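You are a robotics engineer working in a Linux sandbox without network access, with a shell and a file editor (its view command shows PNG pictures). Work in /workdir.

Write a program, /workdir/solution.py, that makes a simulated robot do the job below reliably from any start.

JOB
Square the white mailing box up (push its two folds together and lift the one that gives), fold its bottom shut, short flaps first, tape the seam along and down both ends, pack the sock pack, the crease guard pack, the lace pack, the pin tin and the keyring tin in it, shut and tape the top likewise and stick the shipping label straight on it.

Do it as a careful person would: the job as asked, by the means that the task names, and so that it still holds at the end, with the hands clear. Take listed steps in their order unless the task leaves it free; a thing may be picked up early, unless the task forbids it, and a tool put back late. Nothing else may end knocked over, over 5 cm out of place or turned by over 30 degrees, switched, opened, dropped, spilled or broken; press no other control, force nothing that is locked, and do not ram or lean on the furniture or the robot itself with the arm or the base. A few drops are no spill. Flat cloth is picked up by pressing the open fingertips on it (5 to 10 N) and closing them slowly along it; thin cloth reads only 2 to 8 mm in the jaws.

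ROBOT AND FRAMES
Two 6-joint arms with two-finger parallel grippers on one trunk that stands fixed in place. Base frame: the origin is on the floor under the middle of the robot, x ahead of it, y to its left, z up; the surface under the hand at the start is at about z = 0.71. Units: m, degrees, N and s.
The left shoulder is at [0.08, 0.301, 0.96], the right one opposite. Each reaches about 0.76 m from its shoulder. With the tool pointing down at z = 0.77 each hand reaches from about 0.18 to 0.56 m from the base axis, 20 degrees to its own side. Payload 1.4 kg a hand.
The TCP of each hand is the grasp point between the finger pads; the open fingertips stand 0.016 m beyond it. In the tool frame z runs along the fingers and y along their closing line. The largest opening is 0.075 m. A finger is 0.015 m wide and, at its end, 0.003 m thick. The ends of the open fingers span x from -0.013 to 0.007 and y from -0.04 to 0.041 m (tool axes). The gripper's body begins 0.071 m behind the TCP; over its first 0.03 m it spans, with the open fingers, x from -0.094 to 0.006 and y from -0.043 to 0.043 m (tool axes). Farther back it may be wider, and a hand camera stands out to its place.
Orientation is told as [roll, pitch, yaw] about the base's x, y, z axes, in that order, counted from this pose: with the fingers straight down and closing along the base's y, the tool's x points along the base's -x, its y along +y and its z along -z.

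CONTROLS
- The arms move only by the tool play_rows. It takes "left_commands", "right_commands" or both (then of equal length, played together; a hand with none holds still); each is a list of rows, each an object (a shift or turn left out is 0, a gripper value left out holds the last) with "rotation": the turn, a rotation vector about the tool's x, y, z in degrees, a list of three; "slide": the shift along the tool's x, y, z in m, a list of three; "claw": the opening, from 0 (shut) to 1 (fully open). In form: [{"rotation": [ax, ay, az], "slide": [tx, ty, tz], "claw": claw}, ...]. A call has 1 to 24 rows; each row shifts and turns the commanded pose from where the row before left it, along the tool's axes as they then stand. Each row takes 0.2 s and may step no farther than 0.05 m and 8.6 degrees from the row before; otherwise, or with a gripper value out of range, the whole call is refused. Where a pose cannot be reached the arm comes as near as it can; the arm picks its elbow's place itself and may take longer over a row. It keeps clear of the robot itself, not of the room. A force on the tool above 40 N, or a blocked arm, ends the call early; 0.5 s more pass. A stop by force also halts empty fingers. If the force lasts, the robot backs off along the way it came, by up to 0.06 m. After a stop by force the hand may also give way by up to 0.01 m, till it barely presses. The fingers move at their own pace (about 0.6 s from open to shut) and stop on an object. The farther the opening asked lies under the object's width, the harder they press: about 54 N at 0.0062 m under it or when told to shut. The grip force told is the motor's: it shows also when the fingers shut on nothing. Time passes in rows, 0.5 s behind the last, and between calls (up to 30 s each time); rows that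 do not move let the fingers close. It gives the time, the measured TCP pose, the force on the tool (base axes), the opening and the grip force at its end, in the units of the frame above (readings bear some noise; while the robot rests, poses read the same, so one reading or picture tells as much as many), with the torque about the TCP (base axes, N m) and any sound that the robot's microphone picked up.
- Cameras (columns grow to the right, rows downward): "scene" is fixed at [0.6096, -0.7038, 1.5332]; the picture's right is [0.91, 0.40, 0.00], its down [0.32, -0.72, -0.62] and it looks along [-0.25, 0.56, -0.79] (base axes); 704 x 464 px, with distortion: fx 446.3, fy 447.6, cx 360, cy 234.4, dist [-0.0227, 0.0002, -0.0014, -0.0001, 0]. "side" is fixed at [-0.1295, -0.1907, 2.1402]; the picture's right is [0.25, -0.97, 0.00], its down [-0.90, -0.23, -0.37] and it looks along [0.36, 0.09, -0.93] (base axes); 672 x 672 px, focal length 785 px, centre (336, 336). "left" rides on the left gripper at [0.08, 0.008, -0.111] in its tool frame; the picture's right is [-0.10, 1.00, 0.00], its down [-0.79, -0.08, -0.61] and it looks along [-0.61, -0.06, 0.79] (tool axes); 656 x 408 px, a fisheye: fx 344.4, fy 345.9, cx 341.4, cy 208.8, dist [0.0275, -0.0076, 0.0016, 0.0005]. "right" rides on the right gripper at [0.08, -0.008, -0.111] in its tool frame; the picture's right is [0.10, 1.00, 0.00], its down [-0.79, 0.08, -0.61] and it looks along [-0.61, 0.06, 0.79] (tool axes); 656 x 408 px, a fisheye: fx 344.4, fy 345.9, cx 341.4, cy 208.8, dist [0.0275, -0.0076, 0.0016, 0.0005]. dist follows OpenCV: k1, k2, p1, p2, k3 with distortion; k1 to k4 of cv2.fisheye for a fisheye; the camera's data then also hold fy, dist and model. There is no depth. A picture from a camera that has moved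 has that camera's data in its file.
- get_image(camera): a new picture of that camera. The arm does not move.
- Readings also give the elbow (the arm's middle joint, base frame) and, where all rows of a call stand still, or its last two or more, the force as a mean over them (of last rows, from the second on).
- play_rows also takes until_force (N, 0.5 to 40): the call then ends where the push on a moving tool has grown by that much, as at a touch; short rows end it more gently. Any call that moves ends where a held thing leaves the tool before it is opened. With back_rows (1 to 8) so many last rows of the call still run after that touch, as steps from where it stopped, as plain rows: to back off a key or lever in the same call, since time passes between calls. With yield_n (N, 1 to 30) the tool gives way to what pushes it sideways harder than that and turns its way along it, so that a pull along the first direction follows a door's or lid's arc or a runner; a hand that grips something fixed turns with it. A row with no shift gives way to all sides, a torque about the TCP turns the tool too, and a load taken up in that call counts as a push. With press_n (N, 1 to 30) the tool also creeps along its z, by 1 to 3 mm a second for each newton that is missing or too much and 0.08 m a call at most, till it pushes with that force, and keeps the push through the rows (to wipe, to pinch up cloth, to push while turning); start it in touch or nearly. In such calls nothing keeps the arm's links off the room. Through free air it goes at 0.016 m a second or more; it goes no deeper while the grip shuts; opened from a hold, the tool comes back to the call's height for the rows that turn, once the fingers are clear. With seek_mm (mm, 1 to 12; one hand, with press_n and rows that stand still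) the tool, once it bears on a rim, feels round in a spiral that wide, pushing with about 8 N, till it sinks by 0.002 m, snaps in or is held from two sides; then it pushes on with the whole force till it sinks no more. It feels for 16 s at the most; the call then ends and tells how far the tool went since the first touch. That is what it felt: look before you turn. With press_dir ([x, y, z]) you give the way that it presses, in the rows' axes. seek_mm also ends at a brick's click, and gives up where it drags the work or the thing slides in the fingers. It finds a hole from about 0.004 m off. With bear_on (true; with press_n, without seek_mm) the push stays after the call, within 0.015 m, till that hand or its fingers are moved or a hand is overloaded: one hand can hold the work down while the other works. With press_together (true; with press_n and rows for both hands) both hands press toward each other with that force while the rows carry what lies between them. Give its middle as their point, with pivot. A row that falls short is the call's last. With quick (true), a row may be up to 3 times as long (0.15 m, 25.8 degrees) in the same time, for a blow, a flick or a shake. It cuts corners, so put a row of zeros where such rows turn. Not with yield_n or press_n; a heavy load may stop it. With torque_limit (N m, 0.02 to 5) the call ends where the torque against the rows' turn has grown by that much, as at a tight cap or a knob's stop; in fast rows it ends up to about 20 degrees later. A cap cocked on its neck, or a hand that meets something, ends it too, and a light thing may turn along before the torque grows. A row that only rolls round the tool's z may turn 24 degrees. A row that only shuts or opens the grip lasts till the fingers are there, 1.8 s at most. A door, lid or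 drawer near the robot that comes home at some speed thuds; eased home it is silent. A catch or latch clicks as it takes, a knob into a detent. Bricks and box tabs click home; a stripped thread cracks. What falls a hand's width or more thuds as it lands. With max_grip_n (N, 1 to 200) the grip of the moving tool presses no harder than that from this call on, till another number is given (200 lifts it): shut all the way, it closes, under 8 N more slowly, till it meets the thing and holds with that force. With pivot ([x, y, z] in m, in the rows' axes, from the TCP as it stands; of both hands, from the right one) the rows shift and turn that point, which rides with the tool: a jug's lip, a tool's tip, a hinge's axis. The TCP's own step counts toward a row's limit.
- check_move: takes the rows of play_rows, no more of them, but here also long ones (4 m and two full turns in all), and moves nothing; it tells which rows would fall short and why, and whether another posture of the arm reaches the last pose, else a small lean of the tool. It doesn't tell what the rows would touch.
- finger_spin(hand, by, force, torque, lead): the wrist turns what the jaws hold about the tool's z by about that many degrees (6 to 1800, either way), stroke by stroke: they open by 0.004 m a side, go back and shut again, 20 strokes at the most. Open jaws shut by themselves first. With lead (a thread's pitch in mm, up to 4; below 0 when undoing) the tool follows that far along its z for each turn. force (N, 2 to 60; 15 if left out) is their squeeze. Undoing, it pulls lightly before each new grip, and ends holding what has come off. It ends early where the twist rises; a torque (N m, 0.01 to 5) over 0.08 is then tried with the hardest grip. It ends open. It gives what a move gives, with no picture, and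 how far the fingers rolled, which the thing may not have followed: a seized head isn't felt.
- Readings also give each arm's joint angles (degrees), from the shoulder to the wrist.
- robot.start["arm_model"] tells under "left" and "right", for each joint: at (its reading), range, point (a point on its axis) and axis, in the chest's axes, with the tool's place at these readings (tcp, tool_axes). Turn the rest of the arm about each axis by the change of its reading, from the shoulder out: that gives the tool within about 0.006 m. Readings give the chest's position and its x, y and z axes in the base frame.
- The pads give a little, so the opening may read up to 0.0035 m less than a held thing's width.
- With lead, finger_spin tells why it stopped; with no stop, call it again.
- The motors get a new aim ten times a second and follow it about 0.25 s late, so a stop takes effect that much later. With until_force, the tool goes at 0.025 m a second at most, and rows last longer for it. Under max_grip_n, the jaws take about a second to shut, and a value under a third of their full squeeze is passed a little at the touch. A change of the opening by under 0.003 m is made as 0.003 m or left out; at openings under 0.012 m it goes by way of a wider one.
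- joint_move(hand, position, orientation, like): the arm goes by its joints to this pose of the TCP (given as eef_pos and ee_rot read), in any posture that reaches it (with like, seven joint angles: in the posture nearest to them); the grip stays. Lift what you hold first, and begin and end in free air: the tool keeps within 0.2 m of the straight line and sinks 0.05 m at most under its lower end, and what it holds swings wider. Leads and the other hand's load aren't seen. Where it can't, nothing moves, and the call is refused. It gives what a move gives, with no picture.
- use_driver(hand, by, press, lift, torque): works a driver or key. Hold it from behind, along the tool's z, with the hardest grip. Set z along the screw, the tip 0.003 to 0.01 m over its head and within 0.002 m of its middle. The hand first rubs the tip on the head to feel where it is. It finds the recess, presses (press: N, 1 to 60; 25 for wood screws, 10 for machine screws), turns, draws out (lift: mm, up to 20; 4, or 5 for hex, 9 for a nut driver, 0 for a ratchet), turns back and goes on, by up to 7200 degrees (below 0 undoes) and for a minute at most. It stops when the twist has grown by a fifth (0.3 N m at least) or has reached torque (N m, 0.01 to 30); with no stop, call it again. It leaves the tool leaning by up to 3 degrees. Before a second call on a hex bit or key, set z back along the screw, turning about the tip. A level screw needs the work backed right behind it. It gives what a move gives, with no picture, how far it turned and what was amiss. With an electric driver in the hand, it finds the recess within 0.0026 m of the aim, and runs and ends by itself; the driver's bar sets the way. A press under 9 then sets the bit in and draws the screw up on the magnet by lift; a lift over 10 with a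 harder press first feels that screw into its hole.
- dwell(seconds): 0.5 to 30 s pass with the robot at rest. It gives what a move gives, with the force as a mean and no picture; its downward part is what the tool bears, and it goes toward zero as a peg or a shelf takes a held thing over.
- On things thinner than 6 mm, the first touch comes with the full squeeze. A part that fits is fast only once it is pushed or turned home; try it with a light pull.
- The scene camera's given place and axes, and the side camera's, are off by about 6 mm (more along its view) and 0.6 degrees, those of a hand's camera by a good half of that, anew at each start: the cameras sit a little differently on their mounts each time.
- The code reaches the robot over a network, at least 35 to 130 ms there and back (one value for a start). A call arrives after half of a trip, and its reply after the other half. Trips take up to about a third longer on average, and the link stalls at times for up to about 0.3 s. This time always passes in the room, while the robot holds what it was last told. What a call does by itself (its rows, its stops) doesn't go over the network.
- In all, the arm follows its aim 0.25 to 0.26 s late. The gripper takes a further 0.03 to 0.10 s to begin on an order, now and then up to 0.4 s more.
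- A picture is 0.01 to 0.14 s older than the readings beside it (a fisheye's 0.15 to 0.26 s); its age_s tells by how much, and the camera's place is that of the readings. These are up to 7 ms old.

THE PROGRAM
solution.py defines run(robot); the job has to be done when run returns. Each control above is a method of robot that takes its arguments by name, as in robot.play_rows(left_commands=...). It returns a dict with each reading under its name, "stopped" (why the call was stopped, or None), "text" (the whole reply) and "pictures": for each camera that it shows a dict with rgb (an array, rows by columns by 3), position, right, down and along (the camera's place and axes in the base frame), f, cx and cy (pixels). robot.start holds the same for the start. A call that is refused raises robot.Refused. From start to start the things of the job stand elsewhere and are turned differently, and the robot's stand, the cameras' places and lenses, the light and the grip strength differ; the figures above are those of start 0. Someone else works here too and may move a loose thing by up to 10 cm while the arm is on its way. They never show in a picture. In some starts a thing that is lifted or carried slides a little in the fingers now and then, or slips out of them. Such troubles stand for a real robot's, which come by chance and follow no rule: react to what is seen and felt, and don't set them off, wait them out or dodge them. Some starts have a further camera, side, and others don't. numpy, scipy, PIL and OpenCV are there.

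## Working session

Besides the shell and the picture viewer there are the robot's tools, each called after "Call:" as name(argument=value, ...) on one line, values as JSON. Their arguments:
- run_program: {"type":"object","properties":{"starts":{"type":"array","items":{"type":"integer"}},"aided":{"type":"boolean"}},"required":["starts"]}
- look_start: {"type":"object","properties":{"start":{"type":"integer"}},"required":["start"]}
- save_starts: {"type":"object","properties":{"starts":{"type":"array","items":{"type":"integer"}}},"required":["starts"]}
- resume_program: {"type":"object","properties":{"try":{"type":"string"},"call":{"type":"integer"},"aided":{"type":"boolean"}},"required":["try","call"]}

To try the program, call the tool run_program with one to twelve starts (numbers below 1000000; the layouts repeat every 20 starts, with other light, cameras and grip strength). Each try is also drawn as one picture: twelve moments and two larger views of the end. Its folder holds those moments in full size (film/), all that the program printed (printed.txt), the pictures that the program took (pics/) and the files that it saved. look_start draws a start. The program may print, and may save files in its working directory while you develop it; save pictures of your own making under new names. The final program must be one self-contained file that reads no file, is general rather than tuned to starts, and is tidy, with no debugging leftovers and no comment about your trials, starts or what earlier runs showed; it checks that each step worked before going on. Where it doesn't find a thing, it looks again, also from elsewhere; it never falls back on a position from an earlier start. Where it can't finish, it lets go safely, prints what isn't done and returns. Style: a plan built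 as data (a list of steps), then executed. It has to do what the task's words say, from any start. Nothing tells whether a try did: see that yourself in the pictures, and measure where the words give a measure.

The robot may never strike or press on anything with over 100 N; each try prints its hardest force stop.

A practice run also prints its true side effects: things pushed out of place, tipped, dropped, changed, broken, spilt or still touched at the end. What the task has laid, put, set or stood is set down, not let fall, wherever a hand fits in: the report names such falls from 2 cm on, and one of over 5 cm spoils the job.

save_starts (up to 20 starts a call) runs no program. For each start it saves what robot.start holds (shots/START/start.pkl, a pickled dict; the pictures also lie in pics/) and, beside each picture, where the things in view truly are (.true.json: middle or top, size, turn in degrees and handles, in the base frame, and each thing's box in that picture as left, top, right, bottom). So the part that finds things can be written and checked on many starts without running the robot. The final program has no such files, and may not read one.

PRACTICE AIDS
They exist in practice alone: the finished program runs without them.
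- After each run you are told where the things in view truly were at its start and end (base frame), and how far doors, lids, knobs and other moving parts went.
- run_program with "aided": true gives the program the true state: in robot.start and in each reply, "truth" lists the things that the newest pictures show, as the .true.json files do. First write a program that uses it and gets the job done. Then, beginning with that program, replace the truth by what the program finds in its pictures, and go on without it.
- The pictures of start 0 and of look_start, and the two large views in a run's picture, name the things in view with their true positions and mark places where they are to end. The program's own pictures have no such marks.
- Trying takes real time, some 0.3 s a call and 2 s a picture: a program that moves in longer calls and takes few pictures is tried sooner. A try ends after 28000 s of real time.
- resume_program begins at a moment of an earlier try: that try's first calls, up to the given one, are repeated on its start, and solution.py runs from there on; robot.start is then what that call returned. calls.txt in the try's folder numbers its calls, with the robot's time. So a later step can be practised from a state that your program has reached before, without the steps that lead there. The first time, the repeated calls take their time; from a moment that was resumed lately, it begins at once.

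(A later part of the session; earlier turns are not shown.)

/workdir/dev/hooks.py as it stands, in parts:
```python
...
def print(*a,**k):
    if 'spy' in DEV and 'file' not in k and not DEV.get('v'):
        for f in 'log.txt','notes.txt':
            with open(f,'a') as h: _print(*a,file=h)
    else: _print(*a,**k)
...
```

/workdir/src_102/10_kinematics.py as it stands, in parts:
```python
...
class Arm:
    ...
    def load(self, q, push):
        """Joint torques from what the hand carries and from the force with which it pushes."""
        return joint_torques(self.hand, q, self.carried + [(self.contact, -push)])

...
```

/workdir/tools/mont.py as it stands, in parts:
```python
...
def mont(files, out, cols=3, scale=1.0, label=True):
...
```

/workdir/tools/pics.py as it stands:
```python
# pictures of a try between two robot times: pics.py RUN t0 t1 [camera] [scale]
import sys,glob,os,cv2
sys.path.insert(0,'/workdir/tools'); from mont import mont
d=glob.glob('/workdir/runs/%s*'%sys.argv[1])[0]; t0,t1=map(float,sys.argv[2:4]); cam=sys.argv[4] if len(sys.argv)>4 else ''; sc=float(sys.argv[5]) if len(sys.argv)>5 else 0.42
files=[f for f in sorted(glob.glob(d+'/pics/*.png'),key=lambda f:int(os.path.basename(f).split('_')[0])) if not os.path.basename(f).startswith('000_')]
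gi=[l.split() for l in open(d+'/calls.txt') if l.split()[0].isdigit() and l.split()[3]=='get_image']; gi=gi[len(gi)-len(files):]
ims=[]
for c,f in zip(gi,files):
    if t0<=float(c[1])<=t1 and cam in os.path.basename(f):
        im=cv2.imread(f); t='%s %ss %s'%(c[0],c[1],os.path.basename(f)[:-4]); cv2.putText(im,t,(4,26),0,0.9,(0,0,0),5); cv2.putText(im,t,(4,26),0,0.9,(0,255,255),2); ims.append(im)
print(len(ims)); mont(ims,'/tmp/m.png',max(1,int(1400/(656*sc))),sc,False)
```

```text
truly, parts that move: white mailing box back wall turns from 90 (shut) to 0 (open) degrees: 178 at the start, 45 to 178 on the way, 92.2 at the end; white mailing box back top flap turns from 90 (shut) to 0 (open) degrees: 0 at the start, 0 to 90.3 on the way, 89.8 at the end; white mailing box back bottom flap turns from 90 (shut) to 0 (open) degrees: 0 at the start, -1.6 to 90.3 on the way, 90 at the end; white mailing box front top flap turns from 90 (shut) to 0 (open) degrees: 0 at the start, -0.9 to 90.3 on the way, 90.2 at the end; white mailing box left wall turns from 90 (shut) to 0 (open) degrees: 2 at the start, 2 to 135 on the way, 87.8 at the end; white mailing box left top flap turns from 90 (shut) to 0 (open) degrees: 0 at the start, -1 to 148.1 on the way, 90 at the end; white mailing box front bottom flap turns from 90 (shut) to 0 (open) degrees: 0 at the start, -1.6 to 90.3 on the way, 90 at the end; white mailing box left bottom flap turns from 90 (shut) to 0 (open) degrees: 0 at the start, 0 to 149.5 on the way, 89.7 at the end
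pack the lace pack: the lace pack has been moved
tape the left half of the top seam: the tape has not taken all the way

start 1013: the program ran to its end; ended at 1980 s after 1040 calls; force stops 0; side effects: none; picture: runs/102_start1013/film.png
truly, at the start (base frame, m): white mailing box middle [0.365, -0.097, 0.712], turned -89.0 degrees; sock pack middle [0.429, 0.28, 0.735], turned -86.0 degrees; white mailing box inside top [0.32, -0.098, 0.798], turned -89.0 degrees; crease guard pack middle [0.333, 0.279, 0.733], turned -86.0 degrees; lace pack middle [0.243, 0.278, 0.729], turned -86.0 degrees; pin tin middle [0.396, 0.158, 0.729], turned -86.0 degrees; keyring tin middle [0.281, 0.155, 0.727], turned -86.0 degrees; shipping label middle [0.382, -0.624, 0.791], turned -85.0 degrees; prize board middle [0.337, 0.229, 0.713], turned -86.0 degrees; white mailing box left wall middle [0.364, -0.062, 0.719], turned to 2.0 degrees (shut 90.0, open 0.0); white mailing box front bottom flap middle [0.271, -0.098, 0.712], turned to 0.0 degrees (shut 90.0, open 0.0); white mailing box left bottom flap middle [0.274, -0.063, 0.719], turned to 0.0 degrees (shut 90.0, open 0.0); white mailing box left top flap middle [0.454, -0.061, 0.719], turned to 0.0 degrees (shut 90.0, open 0.0); white mailing box back bottom flap middle [0.273, -0.268, 0.722], turned to 0.0 degrees (shut 90.0, open 0.0); white mailing box back wall middle [0.367, -0.267, 0.722], turned to 178.0 degrees (shut 90.0, open 0.0); white mailing box right bottom flap middle [0.278, -0.303, 0.715], turned to -0.0 degrees (shut 90.0, open 0.0)
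truly, at the end (base frame, m): white mailing box middle [0.447, -0.039, 0.762], turned -93.0 degrees; sock pack middle [0.404, -0.054, 0.736], turned -91.0 degrees; white mailing box inside top [0.361, -0.035, 0.718], turned -93.0 degrees; crease guard pack middle [0.333, -0.055, 0.733], turned -91.0 degrees; lace pack middle [0.393, -0.054, 0.768], turned -92.0 degrees; pin tin middle [0.33, -0.025, 0.762], turned -176.0 degrees; keyring tin middle [0.32, -0.083, 0.763], turned -95.0 degrees; shipping label middle [0.407, -0.039, 0.815], turned -3.0 degrees; red tape gun middle [0.375, -0.48, 0.745], turned 0.0 degrees; tan work board middle [0.372, -0.552, 0.713], turned -85.0 degrees; label feeder middle [0.408, -0.622, 0.753], turned -85.0 degrees; red t-shirt middle [0.474, 0.529, 0.75], its own corners (two of the hem, then the upper outer ends) [[0.555, 0.484, 0.716], [0.387, 0.459, 0.726], [0.41, 0.516, 0.715], [0.51, 0.529, 0.715]], the middle of its top edge [0.387, 0.589, 0.72], 19% lying open; prize board middle [0.337, 0.229, 0.713], turned -86.0 degrees; white mailing box right wall middle [0.354, -0.16, 0.762], turned to 87.7 degrees (shut 90.0, open 0.0); white mailing box right top flap middle [0.355, -0.116, 0.809], turned to 89.9 degrees (shut 90.0, open 0.0); white mailing box left wall middle [0.366, 0.084, 0.762], turned to 87.7 degrees (shut 90.0, open 0.0)
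truly, parts that move: white mailing box left wall turns from 90 (shut) to 0 (open) degrees: 2 at the start, 2 to 135 on the way, 87.7 at the end; white mailing box front bottom flap turns from 90 (shut) to 0 (open) degrees: 0 at the start, -1.4 to 90.2 on the way, 90 at the end; white mailing box left bottom flap turns from 90 (shut) to 0 (open) degrees: 0 at the start, 0 to 149.3 on the way, 89.7 at the end; white mailing box left top flap turns from 90 (shut) to 0 (open) degrees: 0 at the start, 0 to 149.4 on the way, 90 at the end; white mailing box back bottom flap turns from 90 (shut) to 0 (open) degrees: 0 at the start, -1.4 to 90.3 on the way, 90 at the end; white mailing box back wall turns from 90 (shut) to 0 (open) degrees: 178 at the start, 45 to 178 on the way, 92.3 at the end; white mailing box right bottom flap turns from 90 (shut) to 0 (open) degrees: -0 at the start, -0 to 149.1 on the way, 89.7 at the end; white mailing box right wall turns from 90 (shut) to 0 (open) degrees: 2 at the start, 2 to 135 on the way, 87.7 at the end

start 1014: the program ran to its end; ended at 2046 s after 1064 calls; force stops 0; side effects: none; picture: runs/102_start1014/film.png
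truly, at the start (base frame, m): white mailing box middle [0.294, 0.008, 0.712], turned -96.0 degrees; sock pack middle [0.445, 0.32, 0.735], turned -90.0 degrees; white mailing box inside top [0.249, 0.013, 0.798], turned -96.0 degrees; crease guard pack middle [0.35, 0.325, 0.733], turned -90.0 degrees; lace pack middle [0.26, 0.33, 0.729], turned -90.0 degrees; pin tin middle [0.405, 0.2, 0.729], turned -90.0 degrees; keyring tin middle [0.29, 0.205, 0.727], turned -90.0 degrees; shipping label middle [0.361, -0.589, 0.791], turned -89.0 degrees; white mailing box left wall middle [0.298, 0.043, 0.719], turned to 2.0 degrees (shut 90.0, open 0.0); white mailing box front bottom flap middle [0.2, 0.018, 0.712], turned to 0.0 degrees (shut 90.0, open 0.0); white mailing box left bottom flap middle [0.208, 0.053, 0.719], turned to 0.0 degrees (shut 90.0, open 0.0); white mailing box back wall middle [0.276, -0.161, 0.722], turned to 178.0 degrees (shut 90.0, open 0.0); prize board middle [0.35, 0.275, 0.713], turned -90.0 degrees; white mailing box back bottom flap middle [0.182, -0.151, 0.722], turned to 0.0 degrees (shut 90.0, open 0.0); white mailing box front top flap middle [0.387, -0.002, 0.712], turned to 0.0 degrees (shut 90.0, open 0.0); white mailing box left top flap middle [0.387, 0.033, 0.719], turned to 0.0 degrees (shut 90.0, open 0.0)
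truly, at the end (base frame, m): white mailing box middle [0.451, 0.007, 0.762], turned -88.0 degrees; sock pack middle [0.408, -0.007, 0.736], turned 94.0 degrees; white mailing box inside top [0.365, 0.003, 0.718], turned -88.0 degrees; crease guard pack middle [0.335, -0.011, 0.733], turned 92.0 degrees; lace pack middle [0.397, -0.005, 0.768], turned 94.0 degrees; pin tin middle [0.328, 0.02, 0.762], turned 156.0 degrees; keyring tin middle [0.327, -0.04, 0.763], turned -98.0 degrees; shipping label middle [0.411, 0.007, 0.815], turned 3.0 degrees; red tape gun middle [0.358, -0.444, 0.745], turned 0.0 degrees; tan work board middle [0.355, -0.517, 0.713], turned -89.0 degrees; label feeder middle [0.387, -0.589, 0.753], turned -89.0 degrees; prize board middle [0.35, 0.275, 0.713], turned -90.0 degrees; red t-shirt middle [0.474, 0.579, 0.75], its own corners (two of the hem, then the upper outer ends) [[0.555, 0.534, 0.716], [0.387, 0.509, 0.726], [0.41, 0.566, 0.715], [0.51, 0.579, 0.715]], the middle of its top edge [0.387, 0.639, 0.72], 19% lying open; white mailing box left wall middle [0.359, 0.127, 0.762], turned to 91.4 degrees (shut 90.0, open 0.0); white mailing box right wall middle [0.37, -0.116, 0.762], turned to 91.4 degrees (shut 90.0, open 0.0); white mailing box left top flap middle [0.36, 0.084, 0.809], turned to 90.1 degrees (shut 90.0, open 0.0)
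truly, parts that move: white mailing box left wall turns from 90 (shut) to 0 (open) degrees: 2 at the start, 2 to 135 on the way, 91.4 at the end; white mailing box front bottom flap turns from 90 (shut) to 0 (open) degrees: 0 at the start, 0 to 90.3 on the way, 90 at the end; white mailing box left bottom flap turns from 90 (shut) to 0 (open) degrees: 0 at the start, -0.6 to 148.7 on the way, 89.7 at the end; white mailing box back wall turns from 90 (shut) to 0 (open) degrees: 178 at the start, 45 to 178 on the way, 88.6 at the end; white mailing box back bottom flap turns from 90 (shut) to 0 (open) degrees: 0 at the start, 0 to 90.3 on the way, 90 at the end; white mailing box front top flap turns from 90 (shut) to 0 (open) degrees: 0 at the start, -0.6 to 90.3 on the way, 90.2 at the end; white mailing box left top flap turns from 90 (shut) to 0 (open) degrees: 0 at the start, -0.6 to 148.6 on the way, 90.1 at the end; white mailing box back top flap turns from 90 (shut) to 0 (open) degrees: 0 at the start, 0 to 90.3 on the way, 90.2 at the end
pack the lace pack: the lace pack has been moved

start 1015: the program ran to its end; ended at 2396 s after 1279 calls; force stops 0; side effects: none; picture: runs/102_start1015/film.png
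truly, at the start (base frame, m): white mailing box middle [0.433, -0.039, 0.712], turned -100.0 degrees; sock pack middle [0.332, 0.197, 0.735], turned 95.0 degrees; white mailing box inside top [0.389, -0.032, 0.798], turned -100.0 degrees; crease guard pack middle [0.427, 0.201, 0.733], turned 95.0 degrees; lace pack middle [0.517, 0.205, 0.729], turned 95.0 degrees; pin tin middle [0.36, 0.32, 0.729], turned 95.0 degrees; keyring tin middle [0.475, 0.326, 0.727], turned 95.0 degrees; shipping label middle [0.467, -0.559, 0.791], turned -96.0 degrees; prize board middle [0.422, 0.251, 0.713], turned 95.0 degrees; red tape gun middle [0.476, -0.412, 0.745], turned -6.0 degrees; white mailing box left bottom flap middle [0.35, 0.011, 0.719], turned to 0.0 degrees (shut 90.0, open 0.0); tan work board middle [0.469, -0.487, 0.713], turned -96.0 degrees; label feeder middle [0.493, -0.562, 0.753], turned -96.0 degrees; white mailing box right bottom flap middle [0.31, -0.226, 0.715], turned to -0.0 degrees (shut 90.0, open 0.0); white mailing box right wall middle [0.398, -0.242, 0.715], turned to 2.0 degrees (shut 90.0, open 0.0); white mailing box left wall middle [0.439, -0.005, 0.719], turned to 2.0 degrees (shut 90.0, open 0.0)
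truly, at the end (base frame, m): white mailing box middle [0.446, -0.021, 0.762], turned -92.0 degrees; sock pack middle [0.401, -0.033, 0.736], turned 91.0 degrees; white mailing box inside top [0.359, -0.018, 0.718], turned -92.0 degrees; crease guard pack middle [0.329, -0.033, 0.733], turned 90.0 degrees; lace pack middle [0.392, -0.033, 0.768], turned -93.0 degrees; pin tin middle [0.329, -0.008, 0.762], turned -10.0 degrees; keyring tin middle [0.32, -0.067, 0.763], turned -34.0 degrees; shipping label middle [0.406, -0.023, 0.815], turned -2.0 degrees; red tape gun middle [0.483, -0.416, 0.745], turned -8.0 degrees; tan work board middle [0.47, -0.487, 0.713], turned -96.0 degrees; label feeder middle [0.494, -0.562, 0.753], turned -96.0 degrees; prize board middle [0.422, 0.254, 0.713], turned 95.0 degrees; white mailing box right wall middle [0.355, -0.142, 0.762], turned to 88.7 degrees (shut 90.0, open 0.0); white mailing box right top flap middle [0.356, -0.099, 0.809], turned to 89.9 degrees (shut 90.0, open 0.0); red t-shirt middle [0.574, 0.579, 0.75], its own corners (two of the hem, then the upper outer ends) [[0.655, 0.534, 0.716], [0.487, 0.509, 0.726], [0.51, 0.566, 0.715], [0.61, 0.579, 0.715]], the middle of its top edge [0.487, 0.639, 0.72], 19% lying open; white mailing box left wall middle [0.363, 0.102, 0.762], turned to 88.7 degrees (shut 90.0, open 0.0)
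truly, parts that move: white mailing box left bottom flap turns from 90 (shut) to 0 (open) degrees: 0 at the start, 0 to 149.9 on the way, 89.7 at the end; white mailing box right bottom flap turns from 90 (shut) to 0 (open) degrees: -0 at the start, -0 to 148.9 on the way, 89.7 at the end; white mailing box right wall turns from 90 (shut) to 0 (open) degrees: 2 at the start, 2 to 135 on the way, 88.7 at the end; white mailing box left wall turns from 90 (shut) to 0 (open) degrees: 2 at the start, 2 to 135 on the way, 88.7 at the end; white mailing box back bottom flap turns from 90 (shut) to 0 (open) degrees: 0 at the start, -2.7 to 90.4 on the way, 90 at the end; white mailing box back wall turns from 90 (shut) to 0 (open) degrees: 178 at the start, 45 to 178 on the way, 91.3 at the end; white mailing box front bottom flap turns from 90 (shut) to 0 (open) degrees: 0 at the start, -3.1 to 90.3 on the way, 90 at the end; white mailing box right top flap turns from 90 (shut) to 0 (open) degrees: -0 at the start, -0.2 to 107.4 on the way, 89.9 at the end
tape the left half of the bottom seam: the tape has not taken all the way
pack the sock pack: the sock pack has been moved
pack the sock pack: the sock pack is not in the left hand
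pack the sock pack: the sock pack is not in the left hand
pack the crease guard pack: the crease guard pack has been moved
tape the left half of the top seam: the tape has not taken all the way
tape the left half of the top seam: the tape has not taken all the way

start 1016: the program ran to its end; ended at 1926 s after 1027 calls; force stops 0; side effects: none; picture: runs/102_start1016/film.png
truly, at the start (base frame, m): white mailing box middle [0.335, 0.085, 0.712], turned -90.0 degrees; sock pack middle [0.445, 0.42, 0.735], turned -90.0 degrees; white mailing box inside top [0.29, 0.085, 0.798], turned -90.0 degrees; crease guard pack middle [0.35, 0.425, 0.733], turned -90.0 degrees; lace pack middle [0.26, 0.43, 0.729], turned -90.0 degrees; pin tin middle [0.405, 0.3, 0.729], turned -90.0 degrees; keyring tin middle [0.29, 0.305, 0.727], turned -90.0 degrees; shipping label middle [0.37, -0.462, 0.791], turned -90.0 degrees; white mailing box front bottom flap middle [0.241, 0.085, 0.712], turned to 0.0 degrees (shut 90.0, open 0.0); white mailing box left bottom flap middle [0.245, 0.12, 0.719], turned to 0.0 degrees (shut 90.0, open 0.0); white mailing box back bottom flap middle [0.241, -0.085, 0.722], turned to 0.0 degrees (shut 90.0, open 0.0); white mailing box left wall middle [0.335, 0.12, 0.719], turned to 2.0 degrees (shut 90.0, open 0.0); white mailing box back wall middle [0.335, -0.085, 0.722], turned to 178.0 degrees (shut 90.0, open 0.0); prize board middle [0.35, 0.375, 0.713], turned -90.0 degrees; white mailing box right bottom flap middle [0.245, -0.12, 0.715], turned to -0.0 degrees (shut 90.0, open 0.0); white mailing box right wall middle [0.335, -0.12, 0.715], turned to 2.0 degrees (shut 90.0, open 0.0)
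truly, at the end (base frame, m): white mailing box middle [0.445, 0.001, 0.762], turned -91.0 degrees; sock pack middle [0.401, -0.011, 0.736], turned -87.0 degrees; white mailing box inside top [0.359, 0.003, 0.718], turned -91.0 degrees; crease guard pack middle [0.329, -0.014, 0.733], turned 91.0 degrees; lace pack middle [0.389, -0.012, 0.768], turned 91.0 degrees; keyring tin middle [0.318, -0.047, 0.763], turned 108.0 degrees; shipping label middle [0.405, 0.004, 0.815], turned 0.0 degrees; label feeder middle [0.397, -0.462, 0.753], turned -90.0 degrees; prize board middle [0.35, 0.375, 0.713], turned -90.0 degrees; tan work board middle [0.366, -0.39, 0.713], turned -90.0 degrees; red tape gun middle [0.374, -0.313, 0.745], turned 0.0 degrees; red t-shirt middle [0.474, 0.679, 0.75], its own corners (two of the hem, then the upper outer ends) [[0.555, 0.634, 0.716], [0.387, 0.609, 0.726], [0.41, 0.666, 0.715], [0.51, 0.679, 0.715]], the middle of its top edge [0.387, 0.739, 0.72], 19% lying open; white mailing box left wall middle [0.36, 0.125, 0.762], turned to 90.2 degrees (shut 90.0, open 0.0); white mailing box right wall middle [0.356, -0.119, 0.762], turned to 90.2 degrees (shut 90.0, open 0.0); white mailing box left top flap middle [0.359, 0.082, 0.809], turned to 90.2 degrees (shut 90.0, open 0.0); white mailing box right top flap middle [0.357, -0.076, 0.809], turned to 89.9 degrees (shut 90.0, open 0.0)
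truly, parts that move: white mailing box front bottom flap turns from 90 (shut) to 0 (open) degrees: 0 at the start, 0 to 90.3 on the way, 90 at the end; white mailing box left bottom flap turns from 90 (shut) to 0 (open) degrees: 0 at the start, 0 to 149.6 on the way, 89.7 at the end; white mailing box back bottom flap turns from 90 (shut) to 0 (open) degrees: 0 at the start, -9.8 to 90.3 on the way, 90 at the end; white mailing box left wall turns from 90 (shut) to 0 (open) degrees: 2 at the start, 2 to 135 on the way, 90.2 at the end; white mailing box back wall turns from 90 (shut) to 0 (open) degrees: 178 at the start, 45 to 178 on the way, 89.8 at the end; white mailing box right bottom flap turns from 90 (shut) to 0 (open) degrees: -0 at the start, -0 to 149.7 on the way, 89.7 at the end; white mailing box right wall turns from 90 (shut) to 0 (open) degrees: 2 at the start, 2 to 135 on the way, 90.2 at the end; white mailing box left top flap turns from 90 (shut) to 0 (open) degrees: 0 at the start, -0.4 to 149.1 on the way, 90.2 at the end
take the tape gun in the right hand: a move was cut short (right hand out of reach, approached as far as the arm can: row 9 (row 9: the arm can't take that pose from this posture; short by 0.005 m and 1.0 degrees))
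take the tape gun in the right hand: a move was cut short (stopped in row 24 (right hand): the arm was blocked; the commanded pose is now the measured one)

start 1017: the program ran to its end; ended at 2144 s after 1104 calls; force stops 0; side effects: none; picture: runs/102_start1017/film.png
truly, at the start (base frame, m): white mailing box middle [0.481, 0.078, 0.712], turned -84.0 degrees; sock pack middle [0.595, 0.42, 0.735], turned -90.0 degrees; white mailing box inside top [0.437, 0.073, 0.798], turned -84.0 degrees; crease guard pack middle [0.5, 0.425, 0.733], turned -90.0 degrees; lace pack middle [0.41, 0.43, 0.729], turned -90.0 degrees; pin tin middle [0.555, 0.3, 0.729], turned -90.0 degrees; keyring tin middle [0.44, 0.305, 0.727], turned -90.0 degrees; shipping label middle [0.524, -0.465, 0.791], turned -95.0 degrees; white mailing box back bottom flap middle [0.404, -0.1, 0.722], turned to 0.0 degrees (shut 90.0, open 0.0); white mailing box front bottom flap middle [0.388, 0.069, 0.712], turned to 0.0 degrees (shut 90.0, open 0.0); white mailing box left bottom flap middle [0.388, 0.104, 0.719], turned to 0.0 degrees (shut 90.0, open 0.0); white mailing box back wall middle [0.497, -0.091, 0.722], turned to 178.0 degrees (shut 90.0, open 0.0); white mailing box left wall middle [0.478, 0.113, 0.719], turned to 2.0 degrees (shut 90.0, open 0.0); white mailing box back top flap middle [0.591, -0.082, 0.722], turned to 0.0 degrees (shut 90.0, open 0.0); white mailing box right top flap middle [0.59, -0.118, 0.715], turned to -0.0 degrees (shut 90.0, open 0.0); white mailing box front top flap middle [0.574, 0.087, 0.712], turned to 0.0 degrees (shut 90.0, open 0.0)
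truly, at the end (base frame, m): white mailing box middle [0.496, 0.009, 0.762], turned -88.0 degrees; sock pack middle [0.453, -0.007, 0.736], turned -90.0 degrees; white mailing box inside top [0.409, 0.005, 0.718], turned -88.0 degrees; crease guard pack middle [0.377, -0.011, 0.733], turned 93.0 degrees; pin tin middle [0.367, 0.019, 0.762], turned -130.0 degrees; keyring tin middle [0.367, -0.038, 0.762], turned -108.0 degrees; shipping label middle [0.456, 0.008, 0.815], turned 2.0 degrees; prize board middle [0.496, 0.375, 0.713], turned -91.0 degrees; label feeder middle [0.551, -0.468, 0.753], turned -95.0 degrees; tan work board middle [0.527, -0.393, 0.713], turned -95.0 degrees; red tape gun middle [0.537, -0.319, 0.745], turned -6.0 degrees; white mailing box left wall middle [0.404, 0.127, 0.762], turned to 89.9 degrees (shut 90.0, open 0.0); white mailing box right wall middle [0.414, -0.117, 0.762], turned to 89.9 degrees (shut 90.0, open 0.0); white mailing box left top flap middle [0.406, 0.084, 0.809], turned to 90.2 degrees (shut 90.0, open 0.0); white mailing box right top flap middle [0.412, -0.074, 0.809], turned to 89.9 degrees (shut 90.0, open 0.0)
truly, parts that move: white mailing box back bottom flap turns from 90 (shut) to 0 (open) degrees: 0 at the start, -1.1 to 90.3 on the way, 90 at the end; white mailing box front bottom flap turns from 90 (shut) to 0 (open) degrees: 0 at the start, -1.3 to 90.3 on the way, 90 at the end; white mailing box left bottom flap turns from 90 (shut) to 0 (open) degrees: 0 at the start, 0 to 149.2 on the way, 89.7 at the end; white mailing box back wall turns from 90 (shut) to 0 (open) degrees: 178 at the start, 45 to 178 on the way, 90.2 at the end; white mailing box left wall turns from 90 (shut) to 0 (open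) degrees: 2 at the start, 2 to 135 on the way, 89.9 at the end; white mailing box back top flap turns from 90 (shut) to 0 (open) degrees: 0 at the start, 0 to 90.3 on the way, 90.2 at the end; white mailing box right top flap turns from 90 (shut) to 0 (open) degrees: -0 at the start, -0 to 107.8 on the way, 89.9 at the end; white mailing box front top flap turns from 90 (shut) to 0 (open) degrees: 0 at the start, -1.4 to 90.3 on the way, 90.2 at the end
pack the pin tin: the pin tin is not in the left hand
pack the pin tin: the left hand cannot reach where it has to go

start 1018: the program ran to its end; ended at 1961 s after 1042 calls; force stops 0; side effects: none; picture: runs/102_start1018/film.png
truly, at the start (base frame, m): white mailing box middle [0.385, 0.135, 0.712], turned -90.0 degrees; sock pack middle [0.495, 0.47, 0.735], turned -90.0 degrees; white mailing box inside top [0.34, 0.135, 0.798], turned -90.0 degrees; crease guard pack middle [0.4, 0.475, 0.733], turned -90.0 degrees; lace pack middle [0.31, 0.48, 0.729], turned -90.0 degrees; pin tin middle [0.455, 0.35, 0.729], turned -90.0 degrees; keyring tin middle [0.34, 0.355, 0.727], turned -90.0 degrees; shipping label middle [0.42, -0.412, 0.791], turned -90.0 degrees; label feeder middle [0.446, -0.412, 0.753], turned -90.0 degrees; red tape gun middle [0.413, -0.265, 0.745], turned 0.0 degrees; tan work board middle [0.415, -0.34, 0.713], turned -90.0 degrees; white mailing box right wall middle [0.385, -0.07, 0.715], turned to 2.0 degrees (shut 90.0, open 0.0); white mailing box right top flap middle [0.475, -0.07, 0.715], turned to -0.0 degrees (shut 90.0, open 0.0); prize board middle [0.4, 0.425, 0.713], turned -90.0 degrees; white mailing box right bottom flap middle [0.295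, -0.07, 0.715], turned to -0.0 degrees (shut 90.0, open 0.0); white mailing box back wall middle [0.385, -0.035, 0.722], turned to 178.0 degrees (shut 90.0, open 0.0)
truly, at the end (base frame, m): white mailing box middle [0.445, 0.003, 0.762], turned -90.0 degrees; sock pack middle [0.398, -0.011, 0.736], turned 94.0 degrees; white mailing box inside top [0.358, 0.003, 0.718], turned -90.0 degrees; crease guard pack middle [0.325, -0.015, 0.733], turned 93.0 degrees; lace pack middle [0.39, -0.013, 0.768], turned 89.0 degrees; pin tin middle [0.323, 0.009, 0.762], turned 69.0 degrees; keyring tin middle [0.317, -0.047, 0.763], turned 82.0 degrees; shipping label middle [0.401, -0.002, 0.815], turned 1.0 degrees; label feeder middle [0.447, -0.412, 0.753], turned -90.0 degrees; prize board middle [0.4, 0.425, 0.713], turned -90.0 degrees; tan work board middle [0.416, -0.34, 0.713], turned -90.0 degrees; red tape gun middle [0.41, -0.259, 0.745], turned -5.0 degrees; white mailing box left wall middle [0.358, 0.122, 0.762], turned to 87.7 degrees (shut 90.0, open 0.0); white mailing box right wall middle [0.358, -0.122, 0.762], turned to 87.7 degrees (shut 90.0, open 0.0); white mailing box left top flap middle [0.36, 0.079, 0.809], turned to 90.0 degrees (shut 90.0, open 0.0); white mailing box right top flap middle [0.356, -0.079, 0.809], turned to 89.9 degrees (shut 90.0, open 0.0)
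truly, parts that move: white mailing box right wall turns from 90 (shut) to 0 (open) degrees: 2 at the start, 2 to 135 on the way, 87.7 at the end; white mailing box right top flap turns from 90 (shut) to 0 (open) degrees: -0 at the start, -0.7 to 107.4 on the way, 89.9 at the end; white mailing box right bottom flap turns from 90 (shut) to 0 (open) degrees: -0 at the start, -0 to 149.1 on the way, 89.7 at the end; white mailing box back wall turns from 90 (shut) to 0 (open) degrees: 178 at the start, 45 to 178 on the way, 92.3 at the end; white mailing box left bottom flap turns from 90 (shut) to 0 (open) degrees: 0 at the start, 0 to 149.6 on the way, 89.7 at the end; white mailing box left wall turns from 90 (shut) to 0 (open) degrees: 2 at the start, 2 to 135 on the way, 87.7 at the end; white mailing box front bottom flap turns from 90 (shut) to 0 (open) degrees: 0 at the start, -1.2 to 90.3 on the way, 90 at the end; white mailing box left top flap turns from 90 (shut) to 0 (open) degrees: 0 at the start, -0.6 to 149.1 on the way, 90 at the end
pack the sock pack: the sock pack has been moved

start 1019: the program ran to its end; ended at 2046 s after 1053 calls; force stops 0; side effects: none; picture: runs/102_start1019/film.png
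truly, at the start (base frame, m): white mailing box middle [0.385, 0.135, 0.712], turned -90.0 degrees; sock pack middle [0.495, 0.47, 0.735], turned -90.0 degrees; white mailing box inside top [0.34, 0.135, 0.798], turned -90.0 degrees; crease guard pack middle [0.4, 0.475, 0.733], turned -90.0 degrees; lace pack middle [0.31, 0.48, 0.729], turned -90.0 degrees; pin tin middle [0.455, 0.35, 0.729], turned -90.0 degrees; keyring tin middle [0.34, 0.355, 0.727], turned -90.0 degrees; shipping label middle [0.42, -0.412, 0.791], turned -90.0 degrees; white mailing box back bottom flap middle [0.291, -0.035, 0.722], turned to 0.0 degrees (shut 90.0, open 0.0); prize board middle [0.4, 0.425, 0.713], turned -90.0 degrees; white mailing box back wall middle [0.385, -0.035, 0.722], turned to 178.0 degrees (shut 90.0, open 0.0); white mailing box front bottom flap middle [0.291, 0.135, 0.712], turned to 0.0 degrees (shut 90.0, open 0.0); white mailing box left bottom flap middle [0.295, 0.17, 0.719], turned to 0.0 degrees (shut 90.0, open 0.0); white mailing box left wall middle [0.385, 0.17, 0.719], turned to 2.0 degrees (shut 90.0, open 0.0); white mailing box back top flap middle [0.479, -0.035, 0.722], turned to 0.0 degrees (shut 90.0, open 0.0); white mailing box front top flap middle [0.479, 0.135, 0.712], turned to 0.0 degrees (shut 90.0, open 0.0)
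truly, at the end (base frame, m): white mailing box middle [0.454, 0.013, 0.762], turned -89.0 degrees; sock pack middle [0.409, -0.002, 0.736], turned 96.0 degrees; crease guard pack middle [0.338, -0.006, 0.733], turned 94.0 degrees; lace pack middle [0.398, -0.001, 0.768], turned 91.0 degrees; pin tin middle [0.329, 0.025, 0.761], turned 118.0 degrees; keyring tin middle [0.329, -0.04, 0.763], turned 126.0 degrees; shipping label middle [0.417, 0.011, 0.815], turned 2.0 degrees; label feeder middle [0.448, -0.412, 0.753], turned -90.0 degrees; prize board middle [0.4, 0.425, 0.713], turned -90.0 degrees; tan work board middle [0.417, -0.34, 0.713], turned -90.0 degrees; red tape gun middle [0.42, -0.267, 0.745], turned -1.0 degrees; white mailing box left wall middle [0.364, 0.132, 0.762], turned to 89.5 degrees (shut 90.0, open 0.0); white mailing box left top flap middle [0.366, 0.089, 0.809], turned to 90.1 degrees (shut 90.0, open 0.0); white mailing box right wall middle [0.371, -0.112, 0.762], turned to 89.5 degrees (shut 90.0, open 0.0); white mailing box right top flap middle [0.369, -0.069, 0.809], turned to 90.0 degrees (shut 90.0, open 0.0); red t-shirt middle [0.524, 0.729, 0.75], its own corners (two of the hem, then the upper outer ends) [[0.605, 0.684, 0.716], [0.437, 0.659, 0.726], [0.46, 0.716, 0.715], [0.56, 0.729, 0.715]], the middle of its top edge [0.437, 0.789, 0.72], 19% lying open
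truly, parts that move: white mailing box back bottom flap turns from 90 (shut) to 0 (open) degrees: 0 at the start, 0 to 90.3 on the way, 90 at the end; white mailing box back wall turns from 90 (shut) to 0 (open) degrees: 178 at the start, 45 to 178 on the way, 90.5 at the end; white mailing box front bottom flap turns from 90 (shut) to 0 (open) degrees: 0 at the start, 0 to 90.3 on the way, 90 at the end; white mailing box left bottom flap turns from 90 (shut) to 0 (open) degrees: 0 at the start, 0 to 149.6 on the way, 89.7 at the end; white mailing box left wall turns from 90 (shut) to 0 (open) degrees: 2 at the start, 2 to 135 on the way, 89.5 at the end; white mailing box back top flap turns from 90 (shut) to 0 (open) degrees: 0 at the start, -0.2 to 90.3 on the way, 90.2 at the end; white mailing box front top flap turns from 90 (shut) to 0 (open) degrees: 0 at the start, -0.7 to 90.3 on the way, 90.2 at the end; white mailing box left top flap turns from 90 (shut) to 0 (open) degrees: 0 at the start, -1.3 to 149.2 on the way, 90.1 at the end
pack the lace pack: the lace pack has been moved
```

```bash
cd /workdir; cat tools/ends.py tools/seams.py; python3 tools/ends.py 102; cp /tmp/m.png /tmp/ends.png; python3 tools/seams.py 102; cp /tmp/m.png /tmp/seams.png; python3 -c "
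import cv2
for f in('ends','seams'): print(cv2.imread('/tmp/%s.png'%f).shape)"
```

```text
# last hand picture (label check) of each try of a run
import sys,glob,os,cv2
sys.path.insert(0,'/workdir/tools'); from mont import mont
ims=[]
for d in sorted(glob.glob('/workdir/runs/%s_*'%sys.argv[1])):
    fs=sorted(glob.glob(d+'/pics/*.png'),key=lambda f:int(os.path.basename(f).split('_')[0]))
    im=cv2.imread(fs[-1]); cv2.putText(im,d[-9:],(4,22),0,0.8,(0,255,255),2); ims.append(im)
mont(ims,'/tmp/m.png',4,0.55,False)
# per try: the last look at the taped bottom (left,right camera) and at the finished top
import sys,glob,os,cv2,json,numpy as np
sys.path.insert(0,'/workdir/tools'); from mont import mont
ims=[]
for d in [d for a in sys.argv[1:] for d in sorted(glob.glob('/workdir/runs/%s*'%a))]:
    files=[f for f in sorted(glob.glob(d+'/pics/*.png'),key=lambda f:int(os.path.basename(f).split('_')[0])) if not os.path.basename(f).startswith('000_')]
    gi=[l.split() for l in open(d+'/calls.txt') if l.split()[0].isdigit() and l.split()[3]=='get_image']; T=[float(c[1]) for c in gi[len(gi)-len(files):]]
    P=[json.load(open(f[:-4]+'.json')) for f in files]; pairs=[]
    def col(f,lo,hi,s=120):
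        h=cv2.cvtColor(cv2.imread(f),cv2.COLOR_BGR2HSV); return (h[...,0]>=lo)&(h[...,0]<=hi)&(h[...,1]>s)&(h[...,2]>40)
    for i in range(len(files)-1):
        if 'left' in files[i] and 'right' in files[i+1] and T[i+1]-T[i]<1 and T[i]>300:
            a,b=np.array(P[i]['position']),np.array(P[i+1]['position'])
            if .42<a[1]-b[1]<.8 and max(a[2],b[2])<1.07 and abs(a[1]+b[1])<.25 and min(col(files[j],7,16,150).mean() for j in(i,i+1))>.012: pairs.append(i)
    blue=next((T[i] for i,f in enumerate(files) if T[i]>600 and 'left' in f and col(f,100,125)[100:300,280:420].mean()>.3),1e9)
    low=[i for i in pairs if T[i]<blue-100]; pick=[low[-1] if low else None,pairs[-1] if pairs else None]
    for i in pick:
        for j in(0,1):
            im=cv2.imread(files[i+j]) if i else np.zeros((408,656,3),np.uint8); t='%s %.0fs'%(d.split('start')[1],T[i] if i else 0)
            im=im[:330].copy(); cv2.putText(im,t,(4,320),0,1,(0,0,0),6); cv2.putText(im,t,(4,320),0,1,(0,255,255),2); ims.append(im)
mont(ims,'/tmp/m.png',4,0.45,False)
(672, 1444, 3)
(1480, 1180, 3)
```

View /tmp/ends.png

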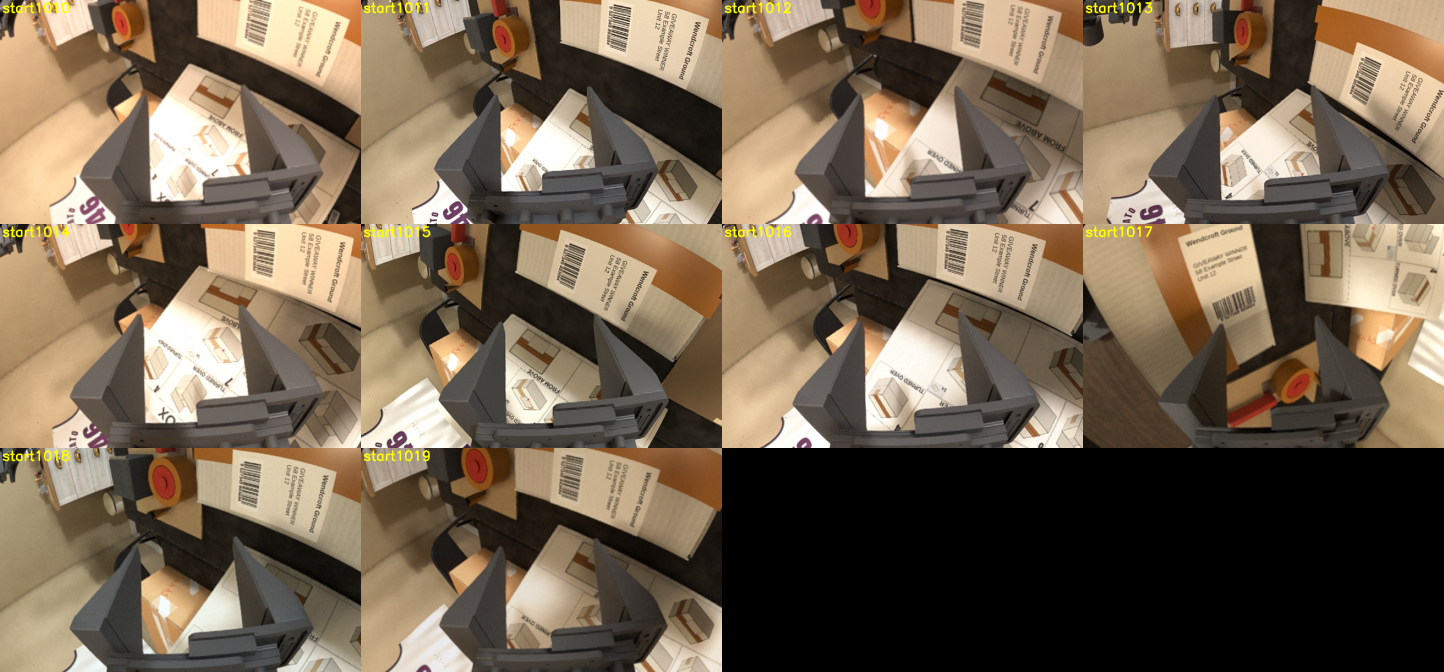

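View /tmp/seams.png

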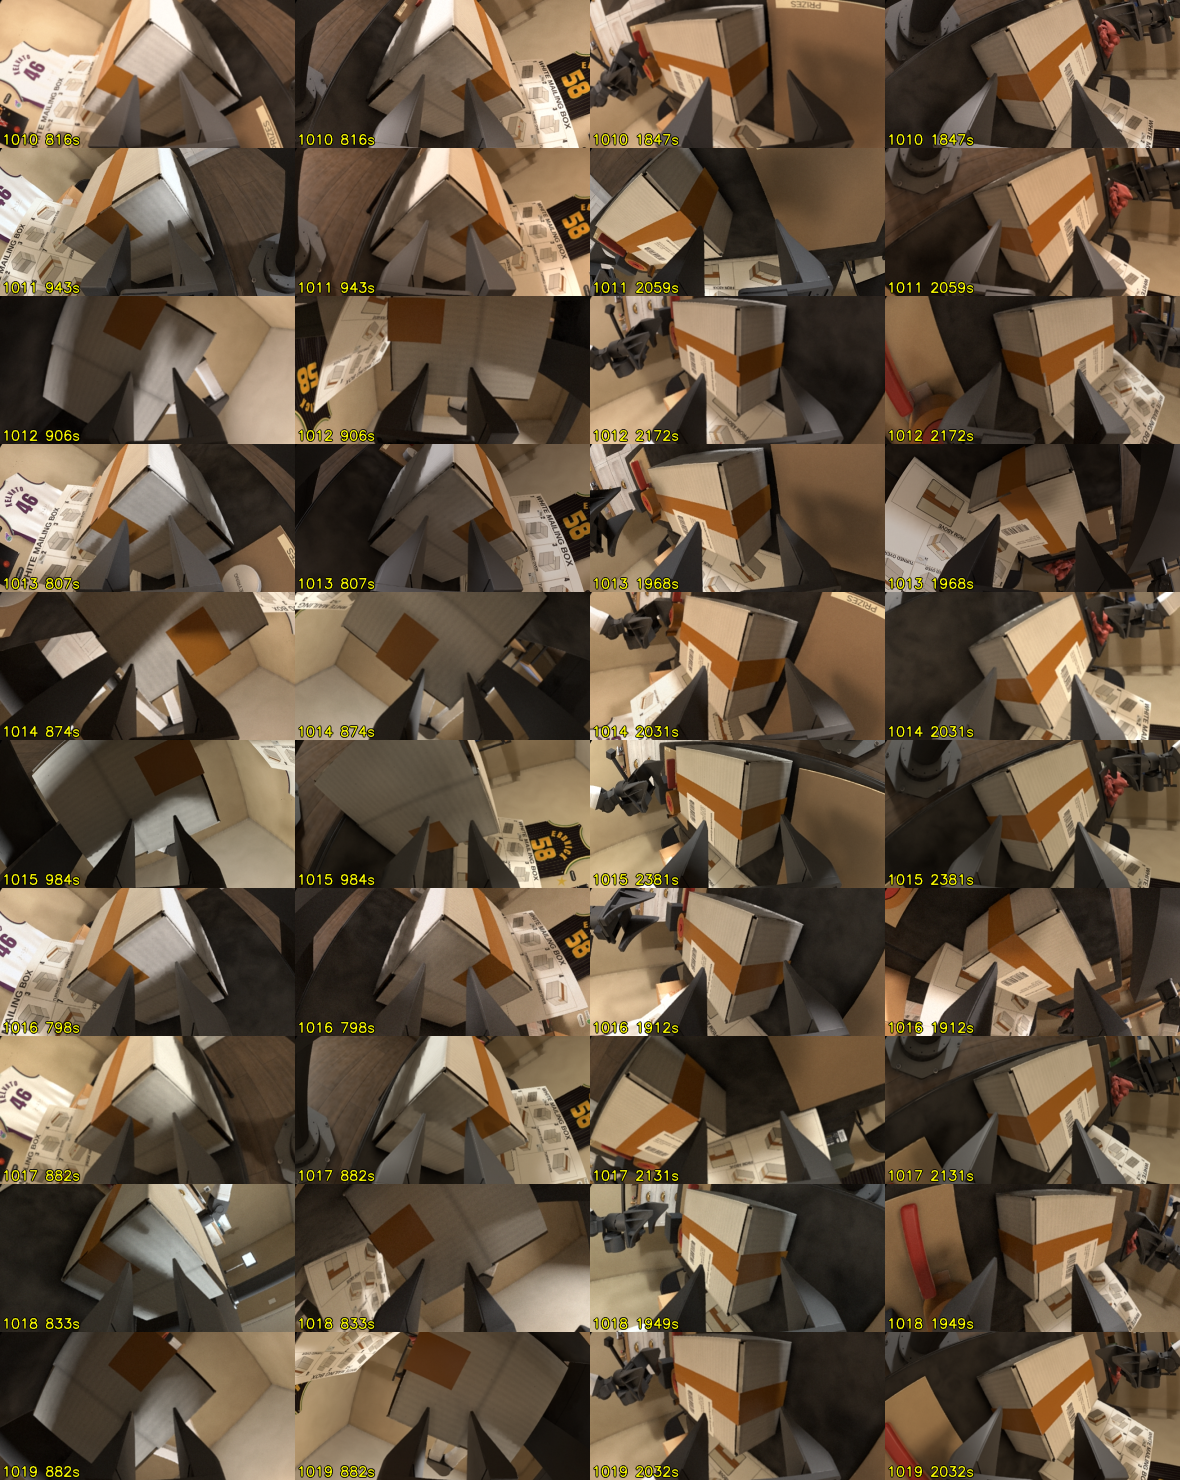

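```bash
cd /workdir && cat > tools/inside.py <<'E'
# per try: the left picture with most of blue/green/red/yellow together (the filled box), and the bottom seam from above
import sys,glob,os,cv2,json,numpy as np
sys.path.insert(0,'/workdir/tools'); from mont import mont
A=[];B=[]
for d in sorted(glob.glob('/workdir/runs/%s_*'%sys.argv[1])):
    files=[f for f in sorted(glob.glob(d+'/pics/*.png'),key=lambda f:int(os.path.basename(f).split('_')[0])) if not os.path.basename(f).startswith('000_')]
    gi=[l.split() for l in open(d+'/calls.txt') if l.split()[0].isdigit() and l.split()[3]=='get_image']; T=[float(c[1]) for c in gi[len(gi)-len(files):]]
    P=[json.load(open(f[:-4]+'.json')) for f in files]
    alone=[i for i,f in enumerate(files) if 'left' in f and T[i]>900 and T[i]<T[-1]-250 and min(T[i]-T[i-1],T[i+1]-T[i])>1.5 and P[i]['along'][2]<-.75 and abs(P[i]['position'][1])<.2]
    def blue(f):
        h=cv2.cvtColor(cv2.imread(f),cv2.COLOR_BGR2HSV); return ((h[...,0]>100)&(h[...,0]<125)&(h[...,1]>90)&(h[...,2]>40)).sum()
    alone=[i for i in alone if blue(files[i])>150]
    i=alone[-1]; im=cv2.imread(files[i]); t='%s %.0fs'%(d.split('start')[1],T[i]); cv2.putText(im,t,(4,400),0,1,(0,0,0),6); cv2.putText(im,t,(4,400),0,1,(0,255,255),2); A.append(im)
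mont(A,'/tmp/m.png',4,0.55,False)
E
python3 tools/inside.py 102; ls runs/102_start1016/film
```

```text
00_0s.png
01_52s.png
02_135s.png
03_211s.png
04_305s.png
05_480s.png
06_664s.png
07_1029s.png
08_1203s.png
09_1407s.png
10_1732s.png
11_1926s.png
```

View /tmp/m.png

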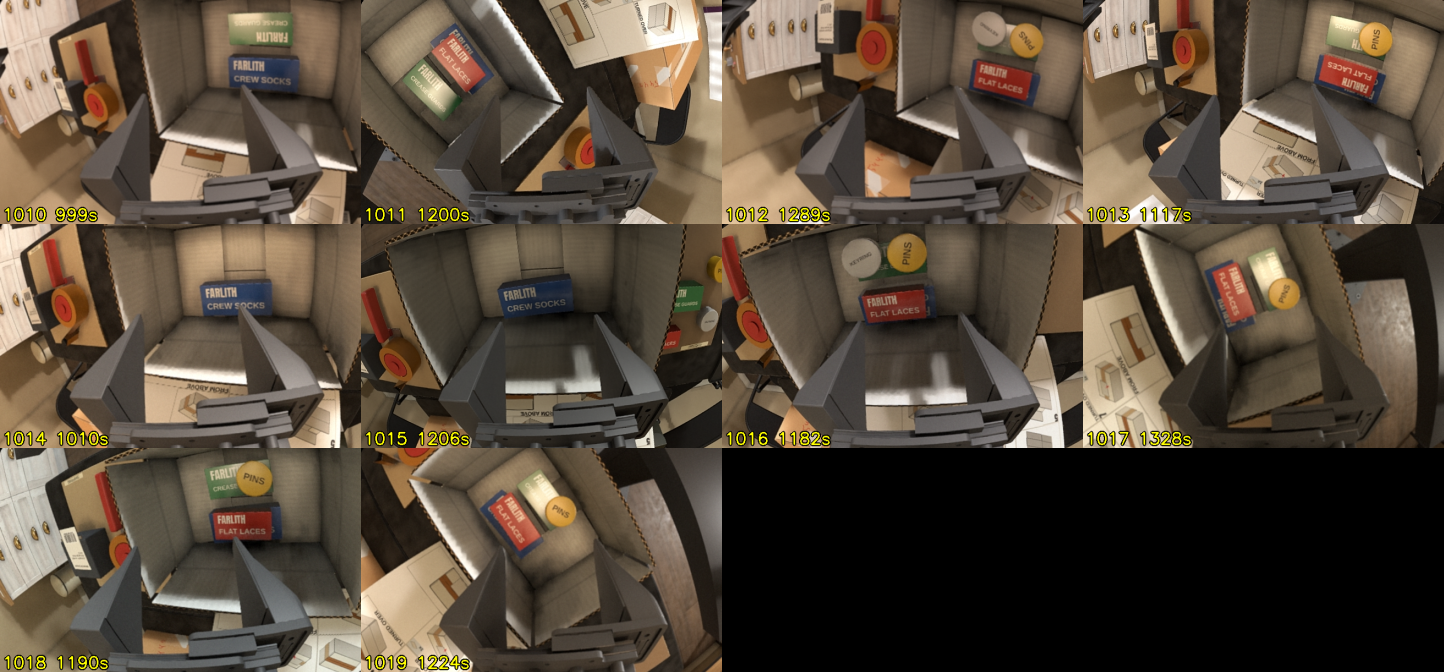

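```bash
cd /workdir && cat > tools/bottom.py <<'E'
# per try: the last look from above at the taped bottom before the first roll
import sys,glob,os,cv2,json,numpy as np
sys.path.insert(0,'/workdir/tools'); from mont import mont
A=[]
for d in sorted(glob.glob('/workdir/runs/%s_*'%sys.argv[1])):
    files=[f for f in sorted(glob.glob(d+'/pics/*.png'),key=lambda f:int(os.path.basename(f).split('_')[0])) if not os.path.basename(f).startswith('000_')]
    gi=[l.split() for l in open(d+'/calls.txt') if l.split()[0].isdigit() and l.split()[3]=='get_image']; T=[float(c[1]) for c in gi[len(gi)-len(files):]]
    P=[json.load(open(f[:-4]+'.json')) for f in files]
    t1=float(dict(a.split(':') for a in sys.argv[2:])[d[-4:]])
    ok=[i for i in range(len(files)-1) if 'left' in files[i] and 'right' in files[i+1] and T[i+1]-T[i]<1 and 500<T[i]<t1-1 and min(P[i]['position'][2],P[i+1]['position'][2])>.92 and P[i]['position'][1]-P[i+1]['position'][1]>.4]
    def orange(f):
        h=cv2.cvtColor(cv2.imread(f),cv2.COLOR_BGR2HSV); return ((h[...,0]>=7)&(h[...,0]<=17)&(h[...,1]>150)&(h[...,2]>40)).mean()
    ok=[i for i in ok if min(orange(files[i]),orange(files[i+1]))>.025]
    i=ok[-1]
    for j in(i,i+1):
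        im=cv2.imread(files[j])[:330].copy(); t='%s %.0fs'%(d.split('start')[1],T[j]); cv2.putText(im,t,(4,320),0,1,(0,0,0),6); cv2.putText(im,t,(4,320),0,1,(0,255,255),2); A.append(im)
mont(A,'/tmp/m.png',4,0.5,False)
E
python3 tools/bottom.py 102 1010:790 1011:915 1012:850 1013:780 1014:820 1015:930 1016:770 1017:855 1018:800 1019:830; cp /tmp/m.png /tmp/b.png; python3 tools/pics.py 102_start1015 1020 1260 left 0.35
```

```text
14Traceback (most recent call last):
  File "/workdir/tools/bottom.py", line 14, in <module>
    i=ok[-1]
      ~~^^^^
IndexError: list index out of range
```

View /tmp/b.png

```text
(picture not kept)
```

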